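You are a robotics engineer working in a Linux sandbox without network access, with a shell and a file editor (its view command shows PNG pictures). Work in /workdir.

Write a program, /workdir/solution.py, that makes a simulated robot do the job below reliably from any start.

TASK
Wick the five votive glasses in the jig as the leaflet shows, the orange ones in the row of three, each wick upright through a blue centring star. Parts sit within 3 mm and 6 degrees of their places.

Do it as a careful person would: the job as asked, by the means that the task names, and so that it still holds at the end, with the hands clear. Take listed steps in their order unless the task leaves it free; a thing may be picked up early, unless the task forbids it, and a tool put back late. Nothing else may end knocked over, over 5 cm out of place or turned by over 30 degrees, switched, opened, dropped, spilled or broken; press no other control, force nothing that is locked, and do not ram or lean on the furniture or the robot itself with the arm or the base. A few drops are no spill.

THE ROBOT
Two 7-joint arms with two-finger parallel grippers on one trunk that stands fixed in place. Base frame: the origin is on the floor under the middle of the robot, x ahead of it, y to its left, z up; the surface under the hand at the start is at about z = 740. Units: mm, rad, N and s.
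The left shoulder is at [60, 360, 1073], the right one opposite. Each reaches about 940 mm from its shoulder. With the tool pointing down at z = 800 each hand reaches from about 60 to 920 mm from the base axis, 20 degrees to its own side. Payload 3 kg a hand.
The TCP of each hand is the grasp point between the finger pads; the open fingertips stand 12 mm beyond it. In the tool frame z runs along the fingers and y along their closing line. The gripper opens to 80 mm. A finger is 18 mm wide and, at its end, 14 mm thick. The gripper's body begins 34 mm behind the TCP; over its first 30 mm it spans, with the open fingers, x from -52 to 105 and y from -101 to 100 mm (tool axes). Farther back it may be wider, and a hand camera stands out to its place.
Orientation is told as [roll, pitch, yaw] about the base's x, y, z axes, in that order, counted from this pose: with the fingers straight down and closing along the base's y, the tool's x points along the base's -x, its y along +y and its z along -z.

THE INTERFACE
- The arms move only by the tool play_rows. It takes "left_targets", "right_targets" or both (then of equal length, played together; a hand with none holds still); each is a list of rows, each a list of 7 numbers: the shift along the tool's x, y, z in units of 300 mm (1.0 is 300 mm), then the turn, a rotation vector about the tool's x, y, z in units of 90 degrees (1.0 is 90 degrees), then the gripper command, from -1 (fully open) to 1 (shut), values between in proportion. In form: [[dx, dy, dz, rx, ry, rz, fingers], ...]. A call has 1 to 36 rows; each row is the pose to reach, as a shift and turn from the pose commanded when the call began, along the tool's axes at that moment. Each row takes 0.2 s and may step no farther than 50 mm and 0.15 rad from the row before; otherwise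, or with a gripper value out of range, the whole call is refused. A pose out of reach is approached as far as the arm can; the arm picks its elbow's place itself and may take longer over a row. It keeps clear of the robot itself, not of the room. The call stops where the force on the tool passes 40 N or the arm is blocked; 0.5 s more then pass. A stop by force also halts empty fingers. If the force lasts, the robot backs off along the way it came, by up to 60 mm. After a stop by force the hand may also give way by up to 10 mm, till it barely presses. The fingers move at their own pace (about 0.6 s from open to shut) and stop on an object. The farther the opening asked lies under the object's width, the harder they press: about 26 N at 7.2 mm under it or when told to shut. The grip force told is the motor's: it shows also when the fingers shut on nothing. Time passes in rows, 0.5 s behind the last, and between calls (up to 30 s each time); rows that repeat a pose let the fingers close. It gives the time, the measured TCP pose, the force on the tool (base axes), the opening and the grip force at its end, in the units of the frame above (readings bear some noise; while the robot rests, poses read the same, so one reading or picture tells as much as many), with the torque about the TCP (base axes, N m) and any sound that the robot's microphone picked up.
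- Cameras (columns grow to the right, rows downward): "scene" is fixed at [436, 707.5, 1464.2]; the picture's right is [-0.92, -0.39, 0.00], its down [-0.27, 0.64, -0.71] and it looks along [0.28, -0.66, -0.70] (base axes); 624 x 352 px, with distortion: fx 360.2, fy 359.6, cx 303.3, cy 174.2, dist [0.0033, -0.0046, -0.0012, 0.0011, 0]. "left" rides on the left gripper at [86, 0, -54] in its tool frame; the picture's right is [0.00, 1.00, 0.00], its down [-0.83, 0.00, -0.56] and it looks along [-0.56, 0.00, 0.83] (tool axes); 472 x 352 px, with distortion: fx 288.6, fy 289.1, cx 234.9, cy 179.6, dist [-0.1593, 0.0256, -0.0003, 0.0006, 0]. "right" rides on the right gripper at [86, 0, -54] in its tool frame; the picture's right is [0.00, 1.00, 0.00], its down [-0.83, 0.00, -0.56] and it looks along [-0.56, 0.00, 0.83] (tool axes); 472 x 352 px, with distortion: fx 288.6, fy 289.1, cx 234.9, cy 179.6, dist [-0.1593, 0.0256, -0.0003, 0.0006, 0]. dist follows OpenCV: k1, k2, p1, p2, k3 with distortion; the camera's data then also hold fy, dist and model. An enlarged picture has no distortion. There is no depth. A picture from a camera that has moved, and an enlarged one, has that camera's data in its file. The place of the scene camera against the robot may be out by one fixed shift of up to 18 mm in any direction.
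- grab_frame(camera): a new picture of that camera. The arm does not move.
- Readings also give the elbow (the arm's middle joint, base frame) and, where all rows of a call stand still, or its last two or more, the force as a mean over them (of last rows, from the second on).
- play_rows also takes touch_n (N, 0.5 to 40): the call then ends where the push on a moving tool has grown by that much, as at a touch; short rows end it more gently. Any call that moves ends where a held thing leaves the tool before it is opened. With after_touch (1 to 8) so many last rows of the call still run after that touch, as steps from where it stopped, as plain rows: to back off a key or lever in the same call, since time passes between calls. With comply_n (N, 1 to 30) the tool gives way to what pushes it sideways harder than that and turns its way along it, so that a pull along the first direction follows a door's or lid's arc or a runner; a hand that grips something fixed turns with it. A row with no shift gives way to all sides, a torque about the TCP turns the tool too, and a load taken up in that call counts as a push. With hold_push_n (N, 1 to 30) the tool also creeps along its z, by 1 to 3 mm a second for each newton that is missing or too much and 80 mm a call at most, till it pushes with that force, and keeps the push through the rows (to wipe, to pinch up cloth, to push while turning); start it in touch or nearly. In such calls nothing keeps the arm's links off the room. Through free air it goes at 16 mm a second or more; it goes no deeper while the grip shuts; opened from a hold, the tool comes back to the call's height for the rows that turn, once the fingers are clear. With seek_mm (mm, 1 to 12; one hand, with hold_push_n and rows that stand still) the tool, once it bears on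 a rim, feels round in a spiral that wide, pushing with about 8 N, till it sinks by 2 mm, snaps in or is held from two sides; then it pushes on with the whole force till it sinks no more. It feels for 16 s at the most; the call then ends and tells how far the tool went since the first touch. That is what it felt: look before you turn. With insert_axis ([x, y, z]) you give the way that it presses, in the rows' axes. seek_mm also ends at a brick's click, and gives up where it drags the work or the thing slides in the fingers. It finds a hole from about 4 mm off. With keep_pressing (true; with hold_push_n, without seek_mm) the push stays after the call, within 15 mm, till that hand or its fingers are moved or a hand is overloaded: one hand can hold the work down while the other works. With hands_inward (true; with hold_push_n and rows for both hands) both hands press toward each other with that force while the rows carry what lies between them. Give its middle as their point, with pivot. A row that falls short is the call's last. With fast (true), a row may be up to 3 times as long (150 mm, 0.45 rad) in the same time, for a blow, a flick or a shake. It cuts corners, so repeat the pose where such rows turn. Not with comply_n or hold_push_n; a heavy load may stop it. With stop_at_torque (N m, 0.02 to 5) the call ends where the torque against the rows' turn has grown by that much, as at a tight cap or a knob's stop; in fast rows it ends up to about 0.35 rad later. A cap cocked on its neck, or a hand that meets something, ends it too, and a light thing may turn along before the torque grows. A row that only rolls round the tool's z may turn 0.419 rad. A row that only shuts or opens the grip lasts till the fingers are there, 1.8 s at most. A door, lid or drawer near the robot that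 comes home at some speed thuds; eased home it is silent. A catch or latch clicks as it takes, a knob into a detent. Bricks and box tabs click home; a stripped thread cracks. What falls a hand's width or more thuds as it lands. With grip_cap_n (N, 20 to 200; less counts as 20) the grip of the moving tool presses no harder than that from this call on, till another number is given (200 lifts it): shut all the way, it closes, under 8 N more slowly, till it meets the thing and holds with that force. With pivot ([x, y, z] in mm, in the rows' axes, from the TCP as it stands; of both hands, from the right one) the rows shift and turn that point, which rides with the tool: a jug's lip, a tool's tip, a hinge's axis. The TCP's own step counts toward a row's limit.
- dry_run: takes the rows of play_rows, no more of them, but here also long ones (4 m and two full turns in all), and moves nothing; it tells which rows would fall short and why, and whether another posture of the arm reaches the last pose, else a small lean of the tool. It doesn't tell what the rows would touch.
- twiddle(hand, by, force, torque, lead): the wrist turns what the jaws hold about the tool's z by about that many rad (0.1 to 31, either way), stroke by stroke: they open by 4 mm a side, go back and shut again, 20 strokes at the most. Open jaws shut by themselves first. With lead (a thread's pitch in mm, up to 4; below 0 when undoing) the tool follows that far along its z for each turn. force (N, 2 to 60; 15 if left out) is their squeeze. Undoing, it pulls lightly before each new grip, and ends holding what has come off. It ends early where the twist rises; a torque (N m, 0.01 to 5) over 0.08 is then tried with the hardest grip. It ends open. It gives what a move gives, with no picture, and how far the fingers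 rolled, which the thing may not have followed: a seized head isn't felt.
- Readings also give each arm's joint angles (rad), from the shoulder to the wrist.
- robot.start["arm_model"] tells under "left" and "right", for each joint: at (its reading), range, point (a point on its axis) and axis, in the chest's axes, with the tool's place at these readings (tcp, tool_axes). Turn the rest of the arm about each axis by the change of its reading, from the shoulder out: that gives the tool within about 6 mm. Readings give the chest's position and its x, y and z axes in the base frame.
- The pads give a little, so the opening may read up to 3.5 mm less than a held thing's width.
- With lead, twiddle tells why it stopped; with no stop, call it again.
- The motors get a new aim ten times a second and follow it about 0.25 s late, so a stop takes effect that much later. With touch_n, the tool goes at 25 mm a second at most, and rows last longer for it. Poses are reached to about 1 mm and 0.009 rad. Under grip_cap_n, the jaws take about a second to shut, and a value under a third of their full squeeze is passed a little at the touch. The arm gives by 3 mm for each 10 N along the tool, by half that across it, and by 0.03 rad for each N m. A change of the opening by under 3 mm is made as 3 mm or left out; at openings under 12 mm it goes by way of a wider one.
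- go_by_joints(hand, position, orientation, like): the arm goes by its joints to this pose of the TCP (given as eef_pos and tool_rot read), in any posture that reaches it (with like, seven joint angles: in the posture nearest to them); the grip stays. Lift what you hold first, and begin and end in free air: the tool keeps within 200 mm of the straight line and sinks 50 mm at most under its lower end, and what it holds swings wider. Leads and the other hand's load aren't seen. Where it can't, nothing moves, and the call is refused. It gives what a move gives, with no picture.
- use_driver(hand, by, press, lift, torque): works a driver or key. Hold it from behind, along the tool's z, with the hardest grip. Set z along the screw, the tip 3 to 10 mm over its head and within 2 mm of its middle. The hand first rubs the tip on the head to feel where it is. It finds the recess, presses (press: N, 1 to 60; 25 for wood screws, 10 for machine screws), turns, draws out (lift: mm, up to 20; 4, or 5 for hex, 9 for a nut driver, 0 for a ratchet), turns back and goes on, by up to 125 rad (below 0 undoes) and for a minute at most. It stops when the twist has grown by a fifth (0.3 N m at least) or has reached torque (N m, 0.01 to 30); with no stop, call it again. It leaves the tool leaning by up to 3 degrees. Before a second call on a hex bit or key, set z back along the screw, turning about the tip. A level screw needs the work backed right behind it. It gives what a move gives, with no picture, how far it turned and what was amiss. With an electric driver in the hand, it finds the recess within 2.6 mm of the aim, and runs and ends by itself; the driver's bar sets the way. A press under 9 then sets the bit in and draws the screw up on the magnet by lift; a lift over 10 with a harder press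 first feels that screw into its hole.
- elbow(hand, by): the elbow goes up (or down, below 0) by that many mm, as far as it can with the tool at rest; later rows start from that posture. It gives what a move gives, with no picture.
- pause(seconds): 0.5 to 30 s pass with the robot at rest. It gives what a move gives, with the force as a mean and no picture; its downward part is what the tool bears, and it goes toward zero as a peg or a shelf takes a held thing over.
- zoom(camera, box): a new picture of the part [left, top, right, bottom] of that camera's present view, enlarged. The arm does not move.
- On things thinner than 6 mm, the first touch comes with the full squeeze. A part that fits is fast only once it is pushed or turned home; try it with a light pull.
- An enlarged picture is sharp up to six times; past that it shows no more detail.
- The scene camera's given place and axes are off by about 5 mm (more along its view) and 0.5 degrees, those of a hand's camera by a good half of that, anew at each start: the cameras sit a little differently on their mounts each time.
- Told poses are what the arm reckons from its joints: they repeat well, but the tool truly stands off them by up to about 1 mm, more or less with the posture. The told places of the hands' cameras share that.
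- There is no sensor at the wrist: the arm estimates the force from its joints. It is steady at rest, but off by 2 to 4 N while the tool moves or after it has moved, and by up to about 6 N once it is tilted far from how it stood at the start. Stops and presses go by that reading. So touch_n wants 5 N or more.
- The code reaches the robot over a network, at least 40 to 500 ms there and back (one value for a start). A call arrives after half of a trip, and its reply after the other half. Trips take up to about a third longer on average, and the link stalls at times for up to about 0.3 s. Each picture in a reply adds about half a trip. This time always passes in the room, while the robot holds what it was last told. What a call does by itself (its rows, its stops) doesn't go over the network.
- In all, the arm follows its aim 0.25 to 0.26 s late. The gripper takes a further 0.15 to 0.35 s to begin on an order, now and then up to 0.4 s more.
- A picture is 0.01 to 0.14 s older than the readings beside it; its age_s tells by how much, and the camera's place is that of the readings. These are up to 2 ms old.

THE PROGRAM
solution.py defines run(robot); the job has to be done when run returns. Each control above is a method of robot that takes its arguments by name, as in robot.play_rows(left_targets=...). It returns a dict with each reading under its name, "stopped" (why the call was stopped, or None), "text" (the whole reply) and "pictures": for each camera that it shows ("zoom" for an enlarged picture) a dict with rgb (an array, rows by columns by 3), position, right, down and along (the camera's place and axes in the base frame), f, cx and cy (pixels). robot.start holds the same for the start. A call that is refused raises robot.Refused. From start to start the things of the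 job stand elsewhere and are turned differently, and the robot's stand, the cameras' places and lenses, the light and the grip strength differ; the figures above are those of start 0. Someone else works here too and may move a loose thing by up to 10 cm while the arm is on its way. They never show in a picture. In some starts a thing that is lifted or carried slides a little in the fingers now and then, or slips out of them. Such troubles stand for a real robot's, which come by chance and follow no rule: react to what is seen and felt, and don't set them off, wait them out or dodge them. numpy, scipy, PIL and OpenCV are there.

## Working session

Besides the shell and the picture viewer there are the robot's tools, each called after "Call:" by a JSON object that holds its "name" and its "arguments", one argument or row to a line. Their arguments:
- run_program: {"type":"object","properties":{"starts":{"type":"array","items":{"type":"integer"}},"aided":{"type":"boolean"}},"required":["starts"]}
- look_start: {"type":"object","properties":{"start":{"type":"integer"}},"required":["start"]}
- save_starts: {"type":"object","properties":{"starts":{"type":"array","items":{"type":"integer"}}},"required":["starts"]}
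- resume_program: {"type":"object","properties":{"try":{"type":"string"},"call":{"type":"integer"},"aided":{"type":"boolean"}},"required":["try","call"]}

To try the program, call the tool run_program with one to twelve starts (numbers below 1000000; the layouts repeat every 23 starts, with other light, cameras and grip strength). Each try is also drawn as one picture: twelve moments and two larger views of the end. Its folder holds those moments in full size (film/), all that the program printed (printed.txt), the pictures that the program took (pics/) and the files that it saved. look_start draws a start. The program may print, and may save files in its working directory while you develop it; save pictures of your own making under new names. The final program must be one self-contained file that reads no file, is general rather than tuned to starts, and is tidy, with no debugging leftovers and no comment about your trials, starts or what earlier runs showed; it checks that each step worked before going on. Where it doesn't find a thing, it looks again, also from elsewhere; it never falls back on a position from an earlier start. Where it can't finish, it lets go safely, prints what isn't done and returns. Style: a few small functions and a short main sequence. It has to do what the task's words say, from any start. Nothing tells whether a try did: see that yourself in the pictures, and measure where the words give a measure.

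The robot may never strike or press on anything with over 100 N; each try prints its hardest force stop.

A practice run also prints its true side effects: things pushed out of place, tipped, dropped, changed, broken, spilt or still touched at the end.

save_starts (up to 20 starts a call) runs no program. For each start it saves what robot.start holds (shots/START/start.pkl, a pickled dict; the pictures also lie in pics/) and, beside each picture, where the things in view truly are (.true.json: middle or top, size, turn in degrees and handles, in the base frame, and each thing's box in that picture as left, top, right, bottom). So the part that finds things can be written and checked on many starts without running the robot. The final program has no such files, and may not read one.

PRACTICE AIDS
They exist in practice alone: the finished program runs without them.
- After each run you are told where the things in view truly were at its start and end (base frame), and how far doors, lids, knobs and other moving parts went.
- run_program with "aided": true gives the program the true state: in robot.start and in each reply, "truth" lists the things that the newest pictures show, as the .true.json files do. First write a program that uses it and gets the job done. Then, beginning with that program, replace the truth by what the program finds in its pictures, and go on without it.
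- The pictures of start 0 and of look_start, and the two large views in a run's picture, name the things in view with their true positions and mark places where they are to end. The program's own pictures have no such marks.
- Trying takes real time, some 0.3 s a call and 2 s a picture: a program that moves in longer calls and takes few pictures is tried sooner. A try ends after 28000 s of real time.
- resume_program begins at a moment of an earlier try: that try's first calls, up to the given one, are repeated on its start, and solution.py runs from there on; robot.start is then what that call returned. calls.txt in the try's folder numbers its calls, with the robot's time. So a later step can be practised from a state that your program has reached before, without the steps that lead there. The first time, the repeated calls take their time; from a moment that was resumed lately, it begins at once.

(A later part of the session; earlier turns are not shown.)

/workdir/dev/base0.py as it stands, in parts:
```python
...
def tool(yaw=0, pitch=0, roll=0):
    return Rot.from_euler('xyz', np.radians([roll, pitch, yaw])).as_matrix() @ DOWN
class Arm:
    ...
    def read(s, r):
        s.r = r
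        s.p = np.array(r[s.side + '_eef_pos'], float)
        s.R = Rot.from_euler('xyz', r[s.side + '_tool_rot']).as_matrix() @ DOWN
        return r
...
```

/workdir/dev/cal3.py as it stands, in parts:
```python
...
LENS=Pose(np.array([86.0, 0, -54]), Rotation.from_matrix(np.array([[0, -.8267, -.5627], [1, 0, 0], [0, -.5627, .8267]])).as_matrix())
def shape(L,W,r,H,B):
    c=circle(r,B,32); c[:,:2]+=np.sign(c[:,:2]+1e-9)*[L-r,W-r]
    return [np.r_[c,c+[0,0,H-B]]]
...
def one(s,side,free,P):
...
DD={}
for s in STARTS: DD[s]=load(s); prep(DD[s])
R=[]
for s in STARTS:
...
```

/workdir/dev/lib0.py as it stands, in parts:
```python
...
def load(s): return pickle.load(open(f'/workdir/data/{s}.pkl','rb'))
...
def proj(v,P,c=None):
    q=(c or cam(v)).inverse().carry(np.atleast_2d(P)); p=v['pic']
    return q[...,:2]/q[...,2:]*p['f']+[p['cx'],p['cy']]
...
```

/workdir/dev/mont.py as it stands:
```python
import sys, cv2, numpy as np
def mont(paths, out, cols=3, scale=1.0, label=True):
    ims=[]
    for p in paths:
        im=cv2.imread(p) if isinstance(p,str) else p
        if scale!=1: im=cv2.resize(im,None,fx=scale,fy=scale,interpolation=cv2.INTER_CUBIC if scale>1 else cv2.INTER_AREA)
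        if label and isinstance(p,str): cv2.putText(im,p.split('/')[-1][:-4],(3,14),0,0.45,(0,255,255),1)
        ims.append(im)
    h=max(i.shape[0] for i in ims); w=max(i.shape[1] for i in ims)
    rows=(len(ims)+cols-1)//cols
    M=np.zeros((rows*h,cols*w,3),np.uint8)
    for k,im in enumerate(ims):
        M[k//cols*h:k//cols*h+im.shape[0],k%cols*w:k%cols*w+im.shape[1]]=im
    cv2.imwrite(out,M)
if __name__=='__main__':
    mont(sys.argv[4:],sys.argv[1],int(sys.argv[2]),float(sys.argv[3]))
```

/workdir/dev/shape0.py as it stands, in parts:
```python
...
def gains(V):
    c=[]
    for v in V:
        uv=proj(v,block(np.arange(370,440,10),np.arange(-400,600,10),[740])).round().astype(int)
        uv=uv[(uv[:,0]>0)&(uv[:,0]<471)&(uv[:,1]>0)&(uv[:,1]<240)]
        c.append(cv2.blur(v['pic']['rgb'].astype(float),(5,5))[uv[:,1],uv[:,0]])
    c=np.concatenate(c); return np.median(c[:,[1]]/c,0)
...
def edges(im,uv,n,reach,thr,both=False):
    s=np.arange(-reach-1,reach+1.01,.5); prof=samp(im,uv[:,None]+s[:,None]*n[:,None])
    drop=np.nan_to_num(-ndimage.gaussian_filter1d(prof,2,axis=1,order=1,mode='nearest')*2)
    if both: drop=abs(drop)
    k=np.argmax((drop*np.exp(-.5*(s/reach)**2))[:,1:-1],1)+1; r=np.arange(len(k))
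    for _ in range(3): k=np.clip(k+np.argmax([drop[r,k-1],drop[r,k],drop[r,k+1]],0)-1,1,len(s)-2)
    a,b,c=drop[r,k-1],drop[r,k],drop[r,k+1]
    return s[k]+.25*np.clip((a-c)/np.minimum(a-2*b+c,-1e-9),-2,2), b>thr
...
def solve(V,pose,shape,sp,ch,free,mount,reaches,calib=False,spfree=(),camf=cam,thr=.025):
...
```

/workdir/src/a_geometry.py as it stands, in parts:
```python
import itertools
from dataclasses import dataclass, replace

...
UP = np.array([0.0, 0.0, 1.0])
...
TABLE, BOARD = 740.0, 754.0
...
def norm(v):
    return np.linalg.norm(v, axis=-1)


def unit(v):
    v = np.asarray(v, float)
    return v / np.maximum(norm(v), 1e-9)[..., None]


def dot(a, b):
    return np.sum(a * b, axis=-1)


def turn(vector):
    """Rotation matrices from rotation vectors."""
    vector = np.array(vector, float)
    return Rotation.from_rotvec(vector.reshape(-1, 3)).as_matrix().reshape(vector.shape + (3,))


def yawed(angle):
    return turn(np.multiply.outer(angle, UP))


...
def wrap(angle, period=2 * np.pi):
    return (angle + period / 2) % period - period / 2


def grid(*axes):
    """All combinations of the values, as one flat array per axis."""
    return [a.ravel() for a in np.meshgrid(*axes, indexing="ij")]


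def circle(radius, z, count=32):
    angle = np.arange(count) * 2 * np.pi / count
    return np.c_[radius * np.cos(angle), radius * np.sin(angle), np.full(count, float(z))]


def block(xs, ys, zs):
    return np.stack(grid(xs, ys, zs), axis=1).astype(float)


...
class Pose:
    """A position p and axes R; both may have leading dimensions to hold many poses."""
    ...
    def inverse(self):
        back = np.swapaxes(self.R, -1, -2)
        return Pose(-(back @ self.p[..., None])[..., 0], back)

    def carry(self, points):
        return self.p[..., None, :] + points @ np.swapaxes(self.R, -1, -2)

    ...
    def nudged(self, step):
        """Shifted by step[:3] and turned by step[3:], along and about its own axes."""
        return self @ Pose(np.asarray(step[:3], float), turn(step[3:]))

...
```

View /workdir/pics/m.png

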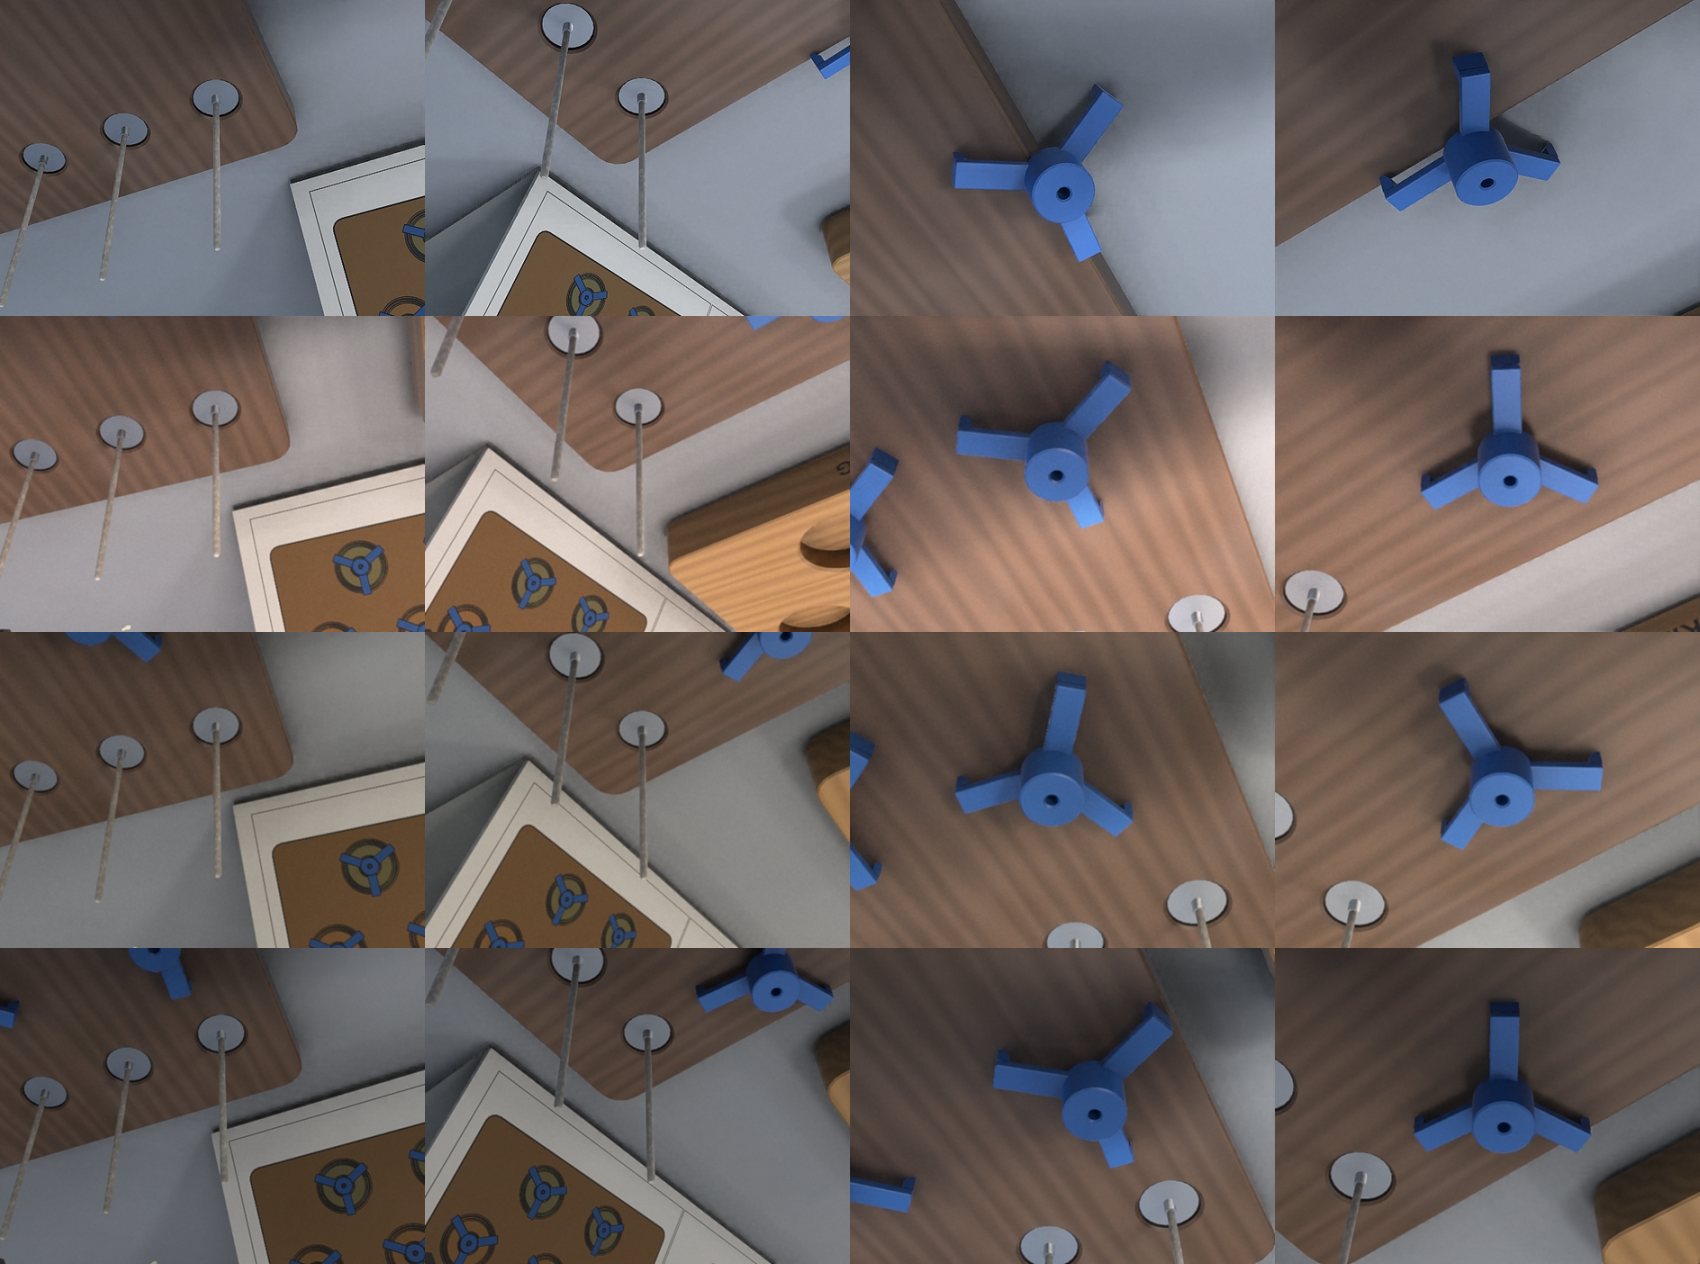

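View /workdir/pics/m1.png

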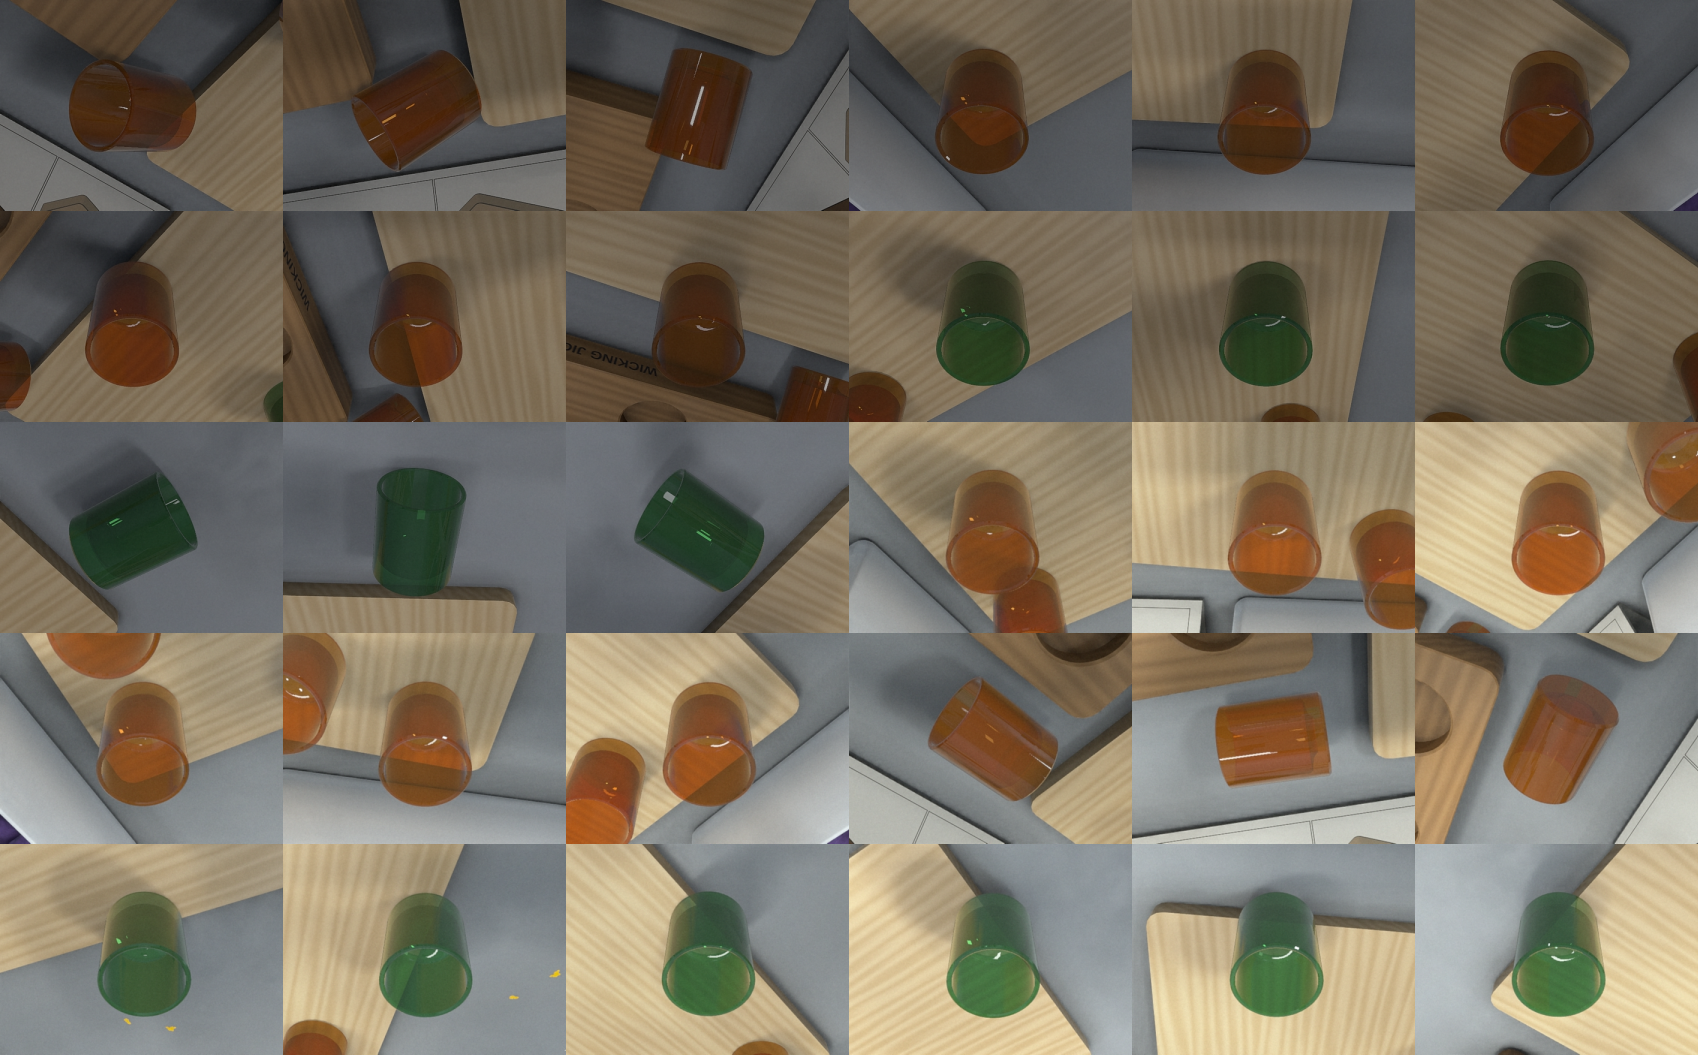

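```bash
cd /workdir; cat > dev/cal4.py <<'E'
from cal3 import *
E
python3 - <<'E'
src=open('/workdir/dev/cal3.py').read()
head=src[:src.index('R=[]\nfor s in STARTS')]
open('/workdir/dev/cal4.py','w').write(head+'''
P0=np.array([94,36,47,-40,25.3,28.3,17.2,25.15,29.7,4.5,140,80.])
out={}; G=[];S=[]
def glass(rb,rt,z0,z1): return [np.r_[circle(rb,z0,48),circle(rt,z1,48)]]
def star(rh,R,w,zt,za,zh,Ri,Ri0,h0):
    P=[np.r_[circle(rh,h0,24),circle(rh,zh,24)]]
    for k in range(3):
        Y=yawed(k*2*np.pi/3).T
        P+=[block([-w,w],[0,R],[za,zt])@Y,np.r_[block([-w,w],[Ri,R],[za]),block([-w,w],[Ri0,R],[0])]@Y]
    return P
camf=lambda v: Pose(v['p'],v['R'])@LENS
for s in STARTS:
    D=DD[s]; print(s,len(D['truth']))
    for side in ('left','right'):
        pose,m,P,res=one(s,side,[],P0.copy()); out[s,side]=m,pose
    for t in D['truth']:
        if t['tilt']>1: continue
        V=[v for v in D['views'] if v['point'] is not None and norm(np.array(v['point'])-t['centre'])<3 and v['tag']!='jig']
        if t['name']=='votive glass':
            p=Pose(np.array([*t['centre'][:2],t['foot_top_z'][0]]),np.eye(3)); 
            uv=proj(V[0],np.array(t['centre']))[0].astype(int); ch='green' if V[0]['ch']['green'][uv[1],uv[0]]>.3 else 'warm'
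            p2,sp,_,res,fr=solve(V,p,glass,[23.5,25,0,60],ch,[0,1],out[s,'left'][0],[3,1.5,1],spfree=[0,1,2,3],camf=camf)
            G.append(np.r_[(p2.p-p.p)[:2],sp,res,fr])
        if t['name']=='wick centring star':
            p=Pose(np.array([*t['centre'][:2],t['foot_top_z'][0]]),yawed(np.radians(t['yaw'])))
            p2,sp,_,res,fr=solve(V,p,star,[9,29,4,11,7,21,26,27,7],'blue',[0,1,5],out[s,'right'][0],[8,4,2,1,1],spfree=range(9),camf=camf,thr=.06)
            S.append(np.r_[(p2.p-p.p)[:2]@p.R[:2,:2],sp,res,fr])
pickle.dump(out,open('/workdir/data/mounts2.pk','wb'))
for A in (G,S): print(len(A),np.median(A,0),np.std(A,0))
''')
E
python3 dev/cal4.py
```

```text
0 16
1 16
3 16
4 16
6 16
7 16
9 16
12 16
15 16
18 16
34 [-0.33  0.29 24.93 24.65  2.62 59.77  0.15  0.89] [0.33 0.47 0.15 0.1  0.61 0.44 0.05 0.09]
42 [-0.19 -5.46  8.96 28.74  3.98  9.83  7.08 21.41 23.47 28.28  6.92  0.13  1.01] [ 0.65  0.66  0.09  0.16  0.18  0.85  0.84  0.8   5.81 28.58  0.78  0.05  0.12]
```

```bash
cd /workdir; cat > src/b_parts.py <<'E'


# ---------------------------------------------------------------- the things

def slab(length, width, bottom, top, corner=13.5):
    outline = circle(corner, bottom)
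    outline[:, :2] += np.sign(outline[:, :2] + 1e-9) * [length / 2 - corner, width / 2 - corner]
    return np.r_[outline, outline + (top - bottom) * UP]


def cylinder(radius, bottom, top):
    return np.r_[circle(radius, bottom), circle(radius, top)]


def star_pieces():
    arm = block([-4, 4], [0, 28.8], [7, 10])
    foot = np.r_[block([-4, 4], [25.8, 28.8], [7]), block([-4, 4], [27.6, 28.8], [0])]
    return [cylinder(9, 7, 21)] + [piece @ R.T for R in yawed(THIRDS) for piece in (arm, foot)]


@dataclass(eq=False)
class Kind:
    """A sort of thing. Its frame has the origin in the middle of its foot, with z up."""
    name: str
    colour: str             # the picture layer in which it stands out
    pieces: list            # its convex pieces
    height: float
    radius: float = 0.0
    tone: tuple = (0, 0)    # the range of that layer that counts as its colour
    width: float = 0.0      # across the place where it is gripped
    opening: float = 0.0    # of the fingers when they go round it
    grips: tuple = ()       # heights at which it may be gripped
    seat: float = 0.0       # height of its foot when it is in the jig


THIRDS = np.radians([0, 120, 240])
JIG = Kind("jig", "warm", [slab(280, 160, 4.5, 29.7)], 30, tone=(0.48, 0.8))
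TRAY = Kind("board", "warm", [slab(280, 240, 3, 14)], 14, tone=(0.17, 0.48))
ORANGE = Kind("orange glass", "warm", [cylinder(24.8, 2, 60)], 60, 25, (0.85, 9), 50, 72, (42, 30, 18), 757)
GREEN = replace(ORANGE, name="green glass", colour="green", tone=(0.2, 9))
WICK = Kind("wick", "warm", [cylinder(10, 0, 2), cylinder(1.1, 2, 82)], 82, 10, (-0.15, 0.15), 2.2, 24, (74,), 765)
STAR = Kind("star", "blue", star_pieces(), 21, 29, (0.3, 9), 18, 36, (24.5,), 810)
GLASSES = (ORANGE, GREEN)

POCKETS = np.array([[-94, 36, 0], [0, 36, 0], [94, 36, 0], [-47, -40, 0], [47, -40, 0]], float)
POCKET_COLOURS = (ORANGE, ORANGE, ORANGE, GREEN, GREEN)


@dataclass(eq=False)
class Part:
    kind: Kind
    pose: Pose

    @property
    def middle(self):
        return self.pose.p + self.pose.axis * self.kind.height / 2
E
cat > src/c_vision.py <<'E'


# ---------------------------------------------------------------- seeing

LENS = Pose(np.array([86.0, 0, -54]), Rotation.from_matrix([[0, -0.8267, -0.5627], [1, 0, 0], [0, -0.5627, 0.8267]]).as_matrix())
FINGER = np.r_[block([-10, 10], [-1, 15], [13, -8]), block([-14, 14], [5, 45], [-30])]
QUARTER_TURN = np.array([[0.0, -1.0], [1.0, 0.0]])
ANYHOW = np.eye(6)
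ON_THE_LEVEL = ANYHOW[[0, 1, 5]]


class View:
    """An undistorted picture, with the pose of the hand that took it. The fingers are blanked out."""

    def __init__(self, hand, picture):
        self.hand, self.tool = hand, hand.pose
        self.f, self.centre = picture["f"], np.array([picture["cx"], picture["cy"]])
        self.raw = np.log(cv2.GaussianBlur(picture["rgb"].astype(np.float32), (0, 0), 0.7) + 3)
        for side in (-1, 1):
            finger = self.project(self.tool.carry((FINGER + [0, hand.width / 2, 0]) * [1, side, 1]))
            cv2.fillConvexPoly(self.raw, cv2.convexHull(finger.astype(np.int32)), [np.nan] * 3)

    @cached_property
    def layers(self):
        red, green, blue = np.moveaxis(self.raw - self.hand.grey, -1, 0)
        r, b = red - green, blue - green
        return {"warm": r - b, "green": np.minimum(-1.5 * r - 0.6 * b, -2 * b), "blue": np.minimum(b - r, -3 * r),
                "light": green, "all": np.dstack([green, 2 * r, 2 * b])}

    @property
    def camera(self):
        return self.tool @ self.hand.mount

    def project(self, points):
        local = self.camera.inverse().carry(points)
        return local[..., :2] / np.maximum(local[..., 2:], 1) * self.f + self.centre

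    def scale(self, points):
        """Pixels to a millimetre at these points."""
        return self.f / np.maximum(dot(points - self.camera.p, self.camera.axis), 20)


def sample(image, pixels):
    """The image's values at the pixels; NaN outside it."""
    flat = pixels.reshape(-1, 2).astype(np.float32)
    rows = np.resize(flat, (len(flat) // 1000 + 1, 1000, 2))
    values = cv2.remap(image, rows, None, cv2.INTER_LINEAR, borderValue=[np.nan] * 3)
    return values.reshape(-1, *image.shape[2:])[:len(flat)].reshape(pixels.shape[:-1] + image.shape[2:])


def agreed(values, share=0.5):
    """A quantile over the views (first axis) that leaves out those that do not see the place."""
    seen = np.isfinite(values).sum(axis=0)
    rank = np.floor(share * np.maximum(seen - 1, 0)).astype(int)
    return np.take_along_axis(np.sort(values, axis=0), rank[None], axis=0)[0], seen


def falling(image):
    """A gauge for edges across which the image's value falls."""
    return lambda pixels, normals: sample(image, pixels - normals) - sample(image, pixels + normals)


def contrast(image):
    """A gauge for edges of any colours."""
    return lambda pixels, normals: norm(falling(image)(pixels, normals)) / 2


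def ridge(image, half_width):
    """A gauge for thin lines that differ from what lies on both sides."""
    def gauge(pixels, normals):
        middle = sample(image, pixels)
        left, right = (middle - sample(image, pixels + side * normals * half_width) for side in (-1, 1))
        return np.minimum(norm(left), norm(right)) * np.maximum(dot(unit(left), unit(right)), 0)
    return gauge


def silhouette(view, pose, pieces):
    """Model points along the outline of some convex pieces, with their outward normals in the picture."""
    cover, points, normals = np.zeros(view.raw.shape[:2], np.float32), [], []
    for piece in pieces:
        pixels = view.project(pose.carry(piece))
        hull = cv2.convexHull(pixels.astype(np.float32), returnPoints=False)[:, 0]
        cv2.fillConvexPoly(cover, np.round(pixels[hull] * 16).astype(np.int32), 1, shift=4)
        hull = np.append(hull, hull[0])
        sides = np.diff(pixels[hull], axis=0)
        along = np.r_[0, np.cumsum(norm(sides))]
        place = np.interp(np.arange(0, along[-1], max(4, along[-1] / 300)), along, np.arange(len(hull)))
        side, share = place.astype(int), place[:, None] % 1
        points.append(piece[hull[side]] * (1 - share) + piece[hull[side + 1]] * share)
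        normals.append(unit(sides[side]) @ QUARTER_TURN)
    points, normals = np.concatenate(points), np.concatenate(normals)
    outside = sample(cover, view.project(pose.carry(points)) + 2.5 * normals) < 0.1
    return points[outside], normals[outside]


def across(view, pose, points, tangents):
    """Normals in the picture of a model curve."""
    return unit(view.project(pose.carry(points + tangents)) - view.project(pose.carry(points))) @ QUARTER_TURN


def ring(view, pose, radius, z, centre=(0, 0, 0)):
    points = circle(radius, z, 48)
    return points + centre, across(view, pose, points + centre, np.cross(UP, points) * 0.01)


def features(view, kind, pose):
    """What shows of a thing: groups of model points, their normals, and a gauge for such an edge."""
    if kind is WICK:
        stem = np.outer(np.arange(8, 81), UP)
        yield stem, across(view, pose, stem, UP), ridge(view.layers["all"], 1.3 * view.scale(pose.p) + 1.5)
        yield *ring(view, pose, 10, 2), contrast(view.layers["all"])
        return
    yield *silhouette(view, pose, kind.pieces), falling(view.layers[kind.colour])
    if kind is JIG:
        eye = pose.inverse().carry(view.camera.p[None])[0]
        for pocket, (z, way) in itertools.product(POCKETS, ((28.3, 1), (17.2, -1))):
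            points, normals = ring(view, pose, 25.25, z, pocket)
            wall_shows = dot(points - eye, unit((points - pocket) * [1, 1, 0])) / eye[2] * view.scale(pose.p) > 0.35
            yield points[wall_shows], way * normals[wall_shows], falling(view.layers["light"])


def trace(view, kind, pose, reach):
    """Search across the model's edges. Gives the points that have a match, their normals, the matching pixels,
    and the number of points that the picture covers."""
    span = max(reach * view.scale(pose.p), 2)
    steps = np.linspace(-span, span, 33)
    found, covered = [], 0
    for points, normals, gauge in features(view, kind, pose):
        pixels = view.project(pose.carry(points))[:, None] + steps[:, None] * normals[:, None]
        response = gauge(pixels, normals[:, None])
        covered += np.isfinite(response[:, 16]).sum()
        best = np.argmax(np.nan_to_num(response) * np.exp(-0.4 * (steps / span) ** 2), axis=1)
        rows = np.arange(len(points))
        match = np.isfinite(response[:, 16]) & (response[rows, best] > 0.04)
        found.append(np.c_[points, normals, pixels[rows, best]][match])
    found = np.concatenate(found)
    return found[:, :3], found[:, 3:5], found[:, 5:], covered


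def fit(views, kind, pose, reaches=(6, 3, 1.5, 1), freedom=ANYHOW, calibrate=False):
    """Fit a thing's edges to the views, and give its pose and the share of its edges that were confirmed.
    The rows of freedom are the shifts and turns that it may make. With calibrate, the camera's mount is fitted too."""
    hand, middle = views[0].hand, UP * kind.height / 2
    lever = np.repeat([1, 1 / max(kind.height, kind.radius, 100 * calibrate)], 3)
    for reach in reaches:
        traces = [trace(view, kind, pose, reach) for view in views]
        scales = [view.scale(pose.p) for view in views]
        mount = hand.mount

        def moved(x):
            step = x[:len(freedom)] @ freedom * lever
            R = turn(step[3:]) @ pose.R
            if calibrate:
                hand.mount = mount.nudged(x[-6:] * lever)
            return Pose(pose.p + (pose.R - R) @ middle + step[:3], R)

        def misses(x):
            trial = moved(x)
            return np.concatenate([dot(view.project(trial.carry(points)) - pixels, normals) / scale
                                   for view, scale, (points, normals, pixels, _) in zip(views, scales, traces)] + [0.1 * x])

        result = optimize.least_squares(misses, np.zeros(len(freedom) + 6 * calibrate), loss="cauchy",
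                                        f_scale=reach / 3, ftol=1e-3, max_nfev=12)
        pose = moved(result.x)
    confirmed = np.sum(np.abs(result.fun[:-len(result.x)]) < 0.6 * reaches[-1])
    return pose, confirmed / max(sum(t[3] for t in traces), 60)


def mouth_evidence(views, pose):
    """How clearly a glass's inner rim and inner floor show where this pose would put them."""
    gauged = []
    for view, (radius, z) in itertools.product(views, ((22, 60), (22, 8))):
        points, normals = ring(view, pose, radius, z)
        gauged.append(contrast(view.layers["all"])(view.project(pose.carry(points)), normals))
    return np.mean(np.minimum(np.nan_to_num(gauged), 0.1))
E
sed -i 's/^from dataclasses import dataclass, replace/from dataclasses import dataclass, replace\nfrom functools import cached_property/' src/a_geometry.py
cat > dev/lib.py <<'E'
import pickle, sys, glob, time, types
sys.path.insert(0,'/workdir/dev')
exec(compile(''.join(open(f).read() for f in sorted(glob.glob('/workdir/src/*.py'))),'all','exec'))
from mont import mont
np.set_printoptions(precision=2, suppress=True, linewidth=190)
STARTS=(0,1,3,4,6,7,9,12,15,18)
def old(s,mounts=True):
    import shape0
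    D=pickle.load(open(f'/workdir/data/{s}.pkl','rb')); M=pickle.load(open('/workdir/data/mounts2.pk','rb'))
    H={}
    for side in ('left','right'):
        g=shape0.gains([v for v in D['views'] if v['side']==side and v['tag']=='survey'])
        H[side]=types.SimpleNamespace(side=side,width=80,grey=-np.log(g).astype(np.float32),mount=LENS.nudged(M[s,side][0]) if mounts else LENS,jig=Pose(M[s,side][1].p,M[s,side][1].R))
    V=[]
    for v in D['views']:
        h=H[v['side']]; h.pose=Pose(v['p'],v['R']); w=View(h,v['pic']); w.tag=v['tag']; w.point=v['point']; w.rgb=v['pic']['rgb']; V.append(w)
    return H,V,D['truth']
def draw(view,kind,pose,im=None):
    im=cv2.cvtColor(view.rgb,cv2.COLOR_RGB2BGR) if im is None else im
    for P,n,g in features(view,kind,pose):
        for u in view.project(pose.carry(P)): cv2.circle(im,tuple(int(round(x*16)) for x in u),8,(0,255,255),-1,shift=4)
    return im
E
cat > dev/t1.py <<'E'
from lib import *
for s in STARTS:
    H,V,T=old(s,False); t=[t for t in T if t['name']=='wicking jig'][0]
    M=pickle.load(open('/workdir/data/mounts2.pk','rb'))
    for side in H:
        t0=time.time()
        W=[v for v in V if v.hand.side==side and v.tag in('jig','survey')]
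        p=Pose(np.array([*t['centre'][:2],740.])+[4,-3,0],yawed(np.radians(t['yaw']+2)))
        p,q=fit(W,JIG,p,(10,6,3,2,1.5,1.5),ON_THE_LEVEL,True)
        _,q2=fit(W,JIG,p.nudged([0,0,0,0,0,np.pi]),(1.5,),ON_THE_LEVEL)
        d=LENS.inverse()@H[side].mount
        print(s,side[0],(p.p-[*t['centre'][:2],740])[:2],d.p,d.p-M[s,side][0][:3],np.degrees(Rotation.from_matrix(d.R).as_rotvec()-M[s,side][0][3:]),round(q,2),round(q2,2),round(time.time()-t0,2))
E
python3 dev/t1.py
```

```text
0 l [-0.68  0.07] [ 4.64 -2.45 -2.71] [0.7  0.03 0.12] [-0.01 -0.09  0.06] 0.93 0.66 0.31
0 r [ 0.16 -0.52] [-1.77 -0.45  1.15] [0.11 0.02 0.02] [ 0.    0.   -0.03] 0.95 0.6 0.32
1 l [ 0.29 -0.52] [-2.52  0.61 -7.64] [0.33 0.33 0.01] [ 0.06 -0.06 -0.03] 0.9 0.68 0.31
1 r [ 0.43 -1.06] [-0.43  2.6  -1.28] [-0.05  0.09 -0.07] [ 0.02  0.01 -0.03] 0.95 0.62 0.31
3 l [0.94 0.71] [-0.04  0.36  1.14] [ 0.45  0.48 -0.06] [ 0.06 -0.06 -0.02] 0.92 0.66 0.29
3 r [ 0.81 -0.68] [-3.38  2.11 -3.05] [-0.    0.35 -0.05] [ 0.06 -0.   -0.01] 0.95 0.66 0.29
4 l [0.07 0.46] [ 0.3   0.28 -2.71] [0.21 1.23 0.08] [ 0.17 -0.04 -0.02] 0.91 0.66 0.28
4 r [-0.04  0.45] [-1.56  2.93  5.2 ] [ 0.01  0.13 -0.12] [ 0.03 -0.01  0.01] 0.94 0.65 0.29
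6 l [-0.41  0.62] [-3.14 -0.6  -0.12] [-0.26  0.63 -0.14] [ 0.08  0.02 -0.01] 0.92 0.66 0.3
6 r [-0.01 -0.07] [ 2.36 -0.6  -4.72] [-0.14  0.35 -0.12] [ 0.06  0.01 -0.01] 0.93 0.52 0.3
7 l [-0.54  0.72] [4.61 5.06 4.01] [0.24 0.46 0.07] [ 0.07 -0.03  0.02] 0.88 0.65 0.29
7 r [-0.78  0.96] [ 0.78 -0.54 -0.22] [ 0.14 -0.09  0.05] [-0.01 -0.01 -0.01] 0.89 0.57 0.3
9 l [0.04 0.43] [0.02 1.43 0.24] [-0.05  0.13  0.09] [0.03 0.01 0.  ] 0.9 0.67 0.3
9 r [-0.05  0.23] [1.41 3.14 6.22] [ 0.   -0.14  0.02] [-0.01 -0.01  0.03] 0.91 0.64 0.3
12 l [-0.95 -0.03] [2.64 0.7  7.23] [ 0.28 -1.02  0.3 ] [-0.16 -0.04  0.02] 0.92 0.67 0.32
12 r [-0.44 -0.61] [-3.4   3.19  1.76] [-0.04  0.11 -0.04] [ 0.03  0.   -0.03] 0.92 0.64 0.32
15 l [-0.49 -0.34] [0.89 4.03 1.49] [ 0.89 -0.17  0.53] [-0.02 -0.12  0.02] 0.82 0.61 0.31
15 r [ 0.37 -0.01] [ 1.3  -0.85 -0.6 ] [ 0.17  0.54 -0.19] [ 0.08 -0.03  0.02] 0.91 0.61 0.28
18 l [-0.51  0.01] [ 0.1   0.77 -4.11] [0.33 0.72 0.01] [ 0.13 -0.04 -0.03] 0.9 0.63 0.29
18 r [-0.33  0.24] [1.54 0.17 2.91] [ 0.05  0.56 -0.28] [ 0.09 -0.   -0.02] 0.88 0.51 0.29
```

```bash
cd /workdir; cat > src/d_finding.py <<'E'


# ---------------------------------------------------------------- finding things

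CELL = 4.0
XS, YS = np.arange(280, 1100, CELL), np.arange(-640, 800, CELL)
GROUND = np.stack(np.meshgrid(XS, YS, [0.0], indexing="ij"), axis=-1)[:, :, 0]


def toned(view, kind):
    """1 where the picture has the thing's colour, 0 elsewhere, NaN behind the fingers."""
    layer = view.layers[kind.colour]
    return ((layer > kind.tone[0]) & (layer < kind.tone[1])) + 0 * layer


def find_slabs(views, kind, count):
    """Poses of the jig or the boards, by sliding their shape over a plan view."""
    tone, _ = agreed(np.array([sample(toned(v, kind), v.project(GROUND + UP * (TABLE + kind.height))) for v in views]))
    tone = np.nan_to_num(2 * tone - 1)
    offsets = block(*[np.arange(-46, 47) * CELL] * 2, [0]).reshape(93, 93, 3)
    yaws, scores = np.radians(np.arange(0, 180, 3)), []
    for yaw in yaws:
        beyond = np.max((np.abs(offsets @ yawed(yaw)) - kind.pieces[0].max(axis=0))[..., :2], axis=-1)
        scores.append(cv2.filter2D(tone, -1, np.float32((beyond < 0) - 2.0 * ((beyond >= 0) & (beyond < 16)))))
    scores, slabs = np.array(scores), []
    for _ in range(count):
        k, i, j = np.unravel_index(np.argmax(scores), scores.shape)
        slabs.append(Pose(GROUND[i, j] + TABLE * UP, yawed(yaws[k])))
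        scores[:, norm(GROUND - GROUND[i, j]) < 240] = -np.inf
    return slabs


def peaks(points, scores, least, apart):
    """The best points, strongest first, no two of them closer than apart in plan."""
    keep = scores > least
    points, found = points[keep][np.argsort(-scores[keep])], []
    while len(points):
        found.append(points[0])
        points = points[norm((points - points[0])[:, :2]) > apart]
    return found


def find_blobs(views, kind, points):
    """Those of the points that lie deep inside the thing's colour in the views."""
    depths = []
    for view in views:
        tone = toned(view, kind)
        filled = cv2.morphologyEx(np.uint8(tone == 1), cv2.MORPH_CLOSE, np.ones((3, 3)))
        depth = cv2.distanceTransform(filled, cv2.DIST_L2, 3) + 0 * tone
        depths.append(sample(depth, view.project(points)) / view.scale(points))
    depths = np.minimum(depths, kind.width * 0.6)
    depth, seen = agreed(depths, 0.3)
    score = (depth + np.nansum(depths, axis=0) / np.maximum(seen, 1)) / 2 * (seen > 1) * (depth > 0)
    return peaks(points, score, kind.width * 0.27, 40)


def guesses(kind, middle):
    """Poses to start a fit from, for a glass or star seen round this point."""
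    if kind is STAR:
        rolls, spins = grid([0, np.pi], np.radians(np.arange(0, 120, 20)))
        axes = yawed(spins) @ turn(np.outer(rolls, [1, 0, 0]))
    else:
        tilts, headings = grid(np.radians([35, 80]), np.radians(np.arange(0, 360, 45)))
        axes = np.r_[[np.eye(3)], yawed(headings) @ turn(np.outer(tilts, [1, 0, 0]))]
    return [Pose(middle - R[:, 2] * kind.height * 0.5, R) for R in axes]


def recognise(views, kind, starts):
    """The best fit from several starting poses, with a glass turned so that its mouth is where it shows."""
    fits = [fit(views, kind, start, (10, 6, 3, 1.5)) for start in starts]
    pose, quality = fit(views, kind, max(fits, key=lambda f: f[1])[0], (2, 1, 1))
    if kind in GLASSES:
        turned = fit(views, kind, pose.nudged([0, 0, 62, np.pi, 0, 0]), (1,))[0]
        pose = max(pose, turned, key=lambda p: mouth_evidence(views, p))
    return pose, quality
E
cat > dev/t2.py <<'E'
from lib import *
ims=[]
for s in STARTS:
    H,V,T=old(s,False); t=[t for t in T if t['name']=='wicking jig'][0]
    W=[v for v in V if v.tag=='survey']; t0=time.time()
    j=find_slabs(W,JIG,1)[0]; B=find_slabs(W,TRAY,2)
    yaw=lambda p: round(np.degrees(np.arctan2(p.R[1,0],p.R[0,0])),1)
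    H,V,T=old(s); W=[v for v in V if v.tag=='survey']
    B=[fit(W,TRAY,b,(10,5,2),ON_THE_LEVEL) for b in B]
    print(s,j.p[:2]-t['centre'][:2],round(wrap(yaw(j)-t['yaw'],180)),[(b.p[:2],yaw(b),round(q,2)) for b,q in B],round(time.time()-t0,1))
    far=B[0][0].p[0]+140
    P=block(np.arange(380,far+10,4),np.arange(-450,680,4),np.arange(752,800,8))
    for k in (ORANGE,GREEN,STAR):
        t0=time.time(); F=find_blobs(W,k,P)
        C=np.array([t['centre'] for t in T if t['name']==('wick centring star' if k is STAR else 'votive glass')])
        print('   ',k.name,[round(norm(C-f).min()) for f in F],round(time.time()-t0,1),end='')
    print()
E
python3 dev/t2.py 2>&1 | sed 's/np.float64//g; s/array//g'
```

```text
0 [ 0. -3.] 1 [(([748.5 , 347.04]), (1.7), (0.74)), (([ 757.96, -225.28]), (-180.0), (0.76))] 0.5
    orange glass [7, 25, 18] 0.1    green glass [4, 9] 0.1    star [6, 6, 8, 6, 8] 0.1
1 [0. 2.] 1 [(([ 707.99, -176.05]), (-0.2), (0.78)), (([707.06, 404.39]), (179.9), (0.64))] 0.5
    orange glass [12] 0.1    green glass [18, 9] 0.1    star [5, 7, 7, 8, 6] 0.1
3 [2. 1.] 2 [(([657.04, 405.41]), (0.3), (0.49)), (([ 658.15, -175.8 ]), (-0.2), (0.8))] 0.6
    orange glass [] 0.1    green glass [17, 9] 0.1    star [7, 7, 7, 6, 8] 0.1
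4 [0. 1.] 0 [(([650.78, 409.61]), (177.4), (0.65)), (([ 658.38, -174.71]), (180.0), (0.81))] 0.5
    orange glass [] 0.1    green glass [8] 0.1    star [7, 9, 6, 8] 0.1
6 [2. 4.] 0 [(([ 706.55, -160.01]), (-0.2), (0.8)), (([706.3 , 405.99]), (0.2), (0.6))] 0.5
    orange glass [24] 0.1    green glass [7, 4] 0.1    star [8, 7, 7, 8, 7] 0.1
7 [-2. -3.] 0 [(([ 706.81, -173.92]), (-0.1), (0.84)), (([696.13, 408.65]), (1.0), (0.51))] 0.5
    orange glass [] 0.1    green glass [3, 12] 0.1    star [8, 9, 5, 9, 14] 0.1
9 [-4.  5.] 0 [(([657.14, 305.16]), (179.9), (0.63)), (([ 657.96, -274.87]), (0.0), (0.83))] 0.5
    orange glass [] 0.1    green glass [8, 9] 0.1    star [7, 5, 7, 7, 17] 0.1
12 [-4. -5.] 0 [(([641.73, 348.04]), (2.9), (0.66)), (([ 656.94, -225.57]), (-0.1), (0.85))] 0.5
    orange glass [32, 27] 0.1    green glass [12, 8] 0.1    star [9, 5, 6, 6, 9] 0.1
15 [-4. -3.] 3 [(([649.49, 401.93]), (178.7), (0.55)), (([ 657.78, -175.16]), (-0.1), (0.8))] 0.5
    orange glass [] 0.1    green glass [9] 0.1    star [7, 6, 10, 6, 5] 0.1
18 [-2. -4.] -1 [(([706.99, 404.75]), (179.9), (0.54)), (([ 707.27, -174.98]), (-0.1), (0.83))] 0.5
    orange glass [18] 0.1    green glass [14, 8] 0.1    star [8, 7, 6, 8, 8] 0.1
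```

```bash
cd /workdir; cat > dev/t3.py <<'E'
from lib import *
import matplotlib
E
python3 -c "import matplotlib; print(matplotlib.__version__)"; cat > dev/t3.py <<'E'
from lib import *
ims=[]
for s in STARTS:
    H,V,T=old(s); W=[v for v in V if v.tag=='survey']
    def rb(P,W=W):
        a=np.concatenate([sample(v.raw-v.hand.grey,v.project(P)) for v in W]); a=a[np.isfinite(a[:,0])]
        return np.c_[a[:,0]-a[:,1],a[:,2]-a[:,1],a[:,1]]
    q=lambda a: f"r{np.percentile(a[:,0],[10,50,90])} b{np.percentile(a[:,1],[10,50,90])}"
    print(s,'jig',q(rb(H['left'].jig.carry(block(np.arange(-130,130,5),np.arange(-70,70,5),[30])))),end=' ')
    O=[];G=[]
    for t in T:
        if t['name']=='votive glass':
            a=rb(t['centre']+block(*[np.arange(-12,13,4)]*3)); (O if np.median(a[:,0])>.1 else G).append(a)
    print('O',q(np.concatenate(O)),'G',q(np.concatenate(G)))
    if s in (3,4,7,15):
        v=W[2]; ims.append(cv2.cvtColor(v.rgb,cv2.COLOR_RGB2BGR))
        d=v.raw-v.hand.grey; r=d[...,0]-d[...,1]; b=d[...,2]-d[...,1]
        for x in (r*400,-b*300,v.layers['green']*300): ims.append(cv2.applyColorMap(np.clip(np.nan_to_num(x),0,255).astype(np.uint8),cv2.COLORMAP_TURBO))
mont(ims,'pics/m.png',4,.85)
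E
python3 dev/t3.py
```

```text
0 jig r[0.25 0.27 0.3 ] b[-0.41 -0.36 -0.31] O r[0.43 0.64 0.74] b[-0.92 -0.67 -0.42] G r[-0.54 -0.32 -0.15] b[-0.65 -0.46 -0.29]
1 jig r[0.23 0.26 0.28] b[-0.4  -0.35 -0.29] O r[0.37 0.52 0.71] b[-0.88 -0.6  -0.41] G r[-0.44 -0.27 -0.18] b[-0.57 -0.43 -0.36]
3 jig r[0.23 0.25 0.28] b[-0.4  -0.35 -0.29] O r[0.38 0.54 0.63] b[-0.85 -0.59 -0.37] G r[-0.41 -0.24 -0.14] b[-0.56 -0.44 -0.36]
4 jig r[0.23 0.25 0.28] b[-0.39 -0.34 -0.29] O r[0.36 0.54 0.68] b[-0.85 -0.58 -0.39] G r[-0.41 -0.29 -0.11] b[-0.5  -0.4  -0.25]
6 jig r[0.24 0.27 0.29] b[-0.4  -0.36 -0.31] O r[0.38 0.56 0.72] b[-0.88 -0.59 -0.41] G r[-0.52 -0.47 -0.26] b[-0.5  -0.44 -0.32]
7 jig r[0.24 0.26 0.28] b[-0.4  -0.35 -0.31] O r[0.38 0.56 0.76] b[-0.98 -0.64 -0.41] G r[-0.49 -0.43 -0.2 ] b[-0.51 -0.45 -0.36]
9 jig r[0.23 0.26 0.28] b[-0.39 -0.34 -0.29] O r[0.37 0.49 0.64] b[-0.85 -0.62 -0.41] G r[-0.34 -0.25 -0.14] b[-0.61 -0.44 -0.35]
12 jig r[0.23 0.26 0.28] b[-0.39 -0.34 -0.29] O r[0.37 0.52 0.71] b[-0.85 -0.62 -0.4 ] G r[-0.48 -0.31 -0.15] b[-0.59 -0.43 -0.27]
15 jig r[0.23 0.26 0.28] b[-0.39 -0.34 -0.29] O r[0.38 0.53 0.65] b[-0.81 -0.59 -0.39] G r[-0.35 -0.25 -0.09] b[-0.6  -0.42 -0.23]
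18 jig r[0.25 0.27 0.29] b[-0.41 -0.36 -0.32] O r[0.39 0.56 0.73] b[-0.82 -0.65 -0.45] G r[-0.46 -0.27 -0.16] b[-0.56 -0.43 -0.37]Traceback (most recent call last):
  File "<string>", line 1, in <module>
    import matplotlib; print(matplotlib.__version__)
    ^^^^^^^^^^^^^^^^^
ModuleNotFoundError: No module named 'matplotlib'
```

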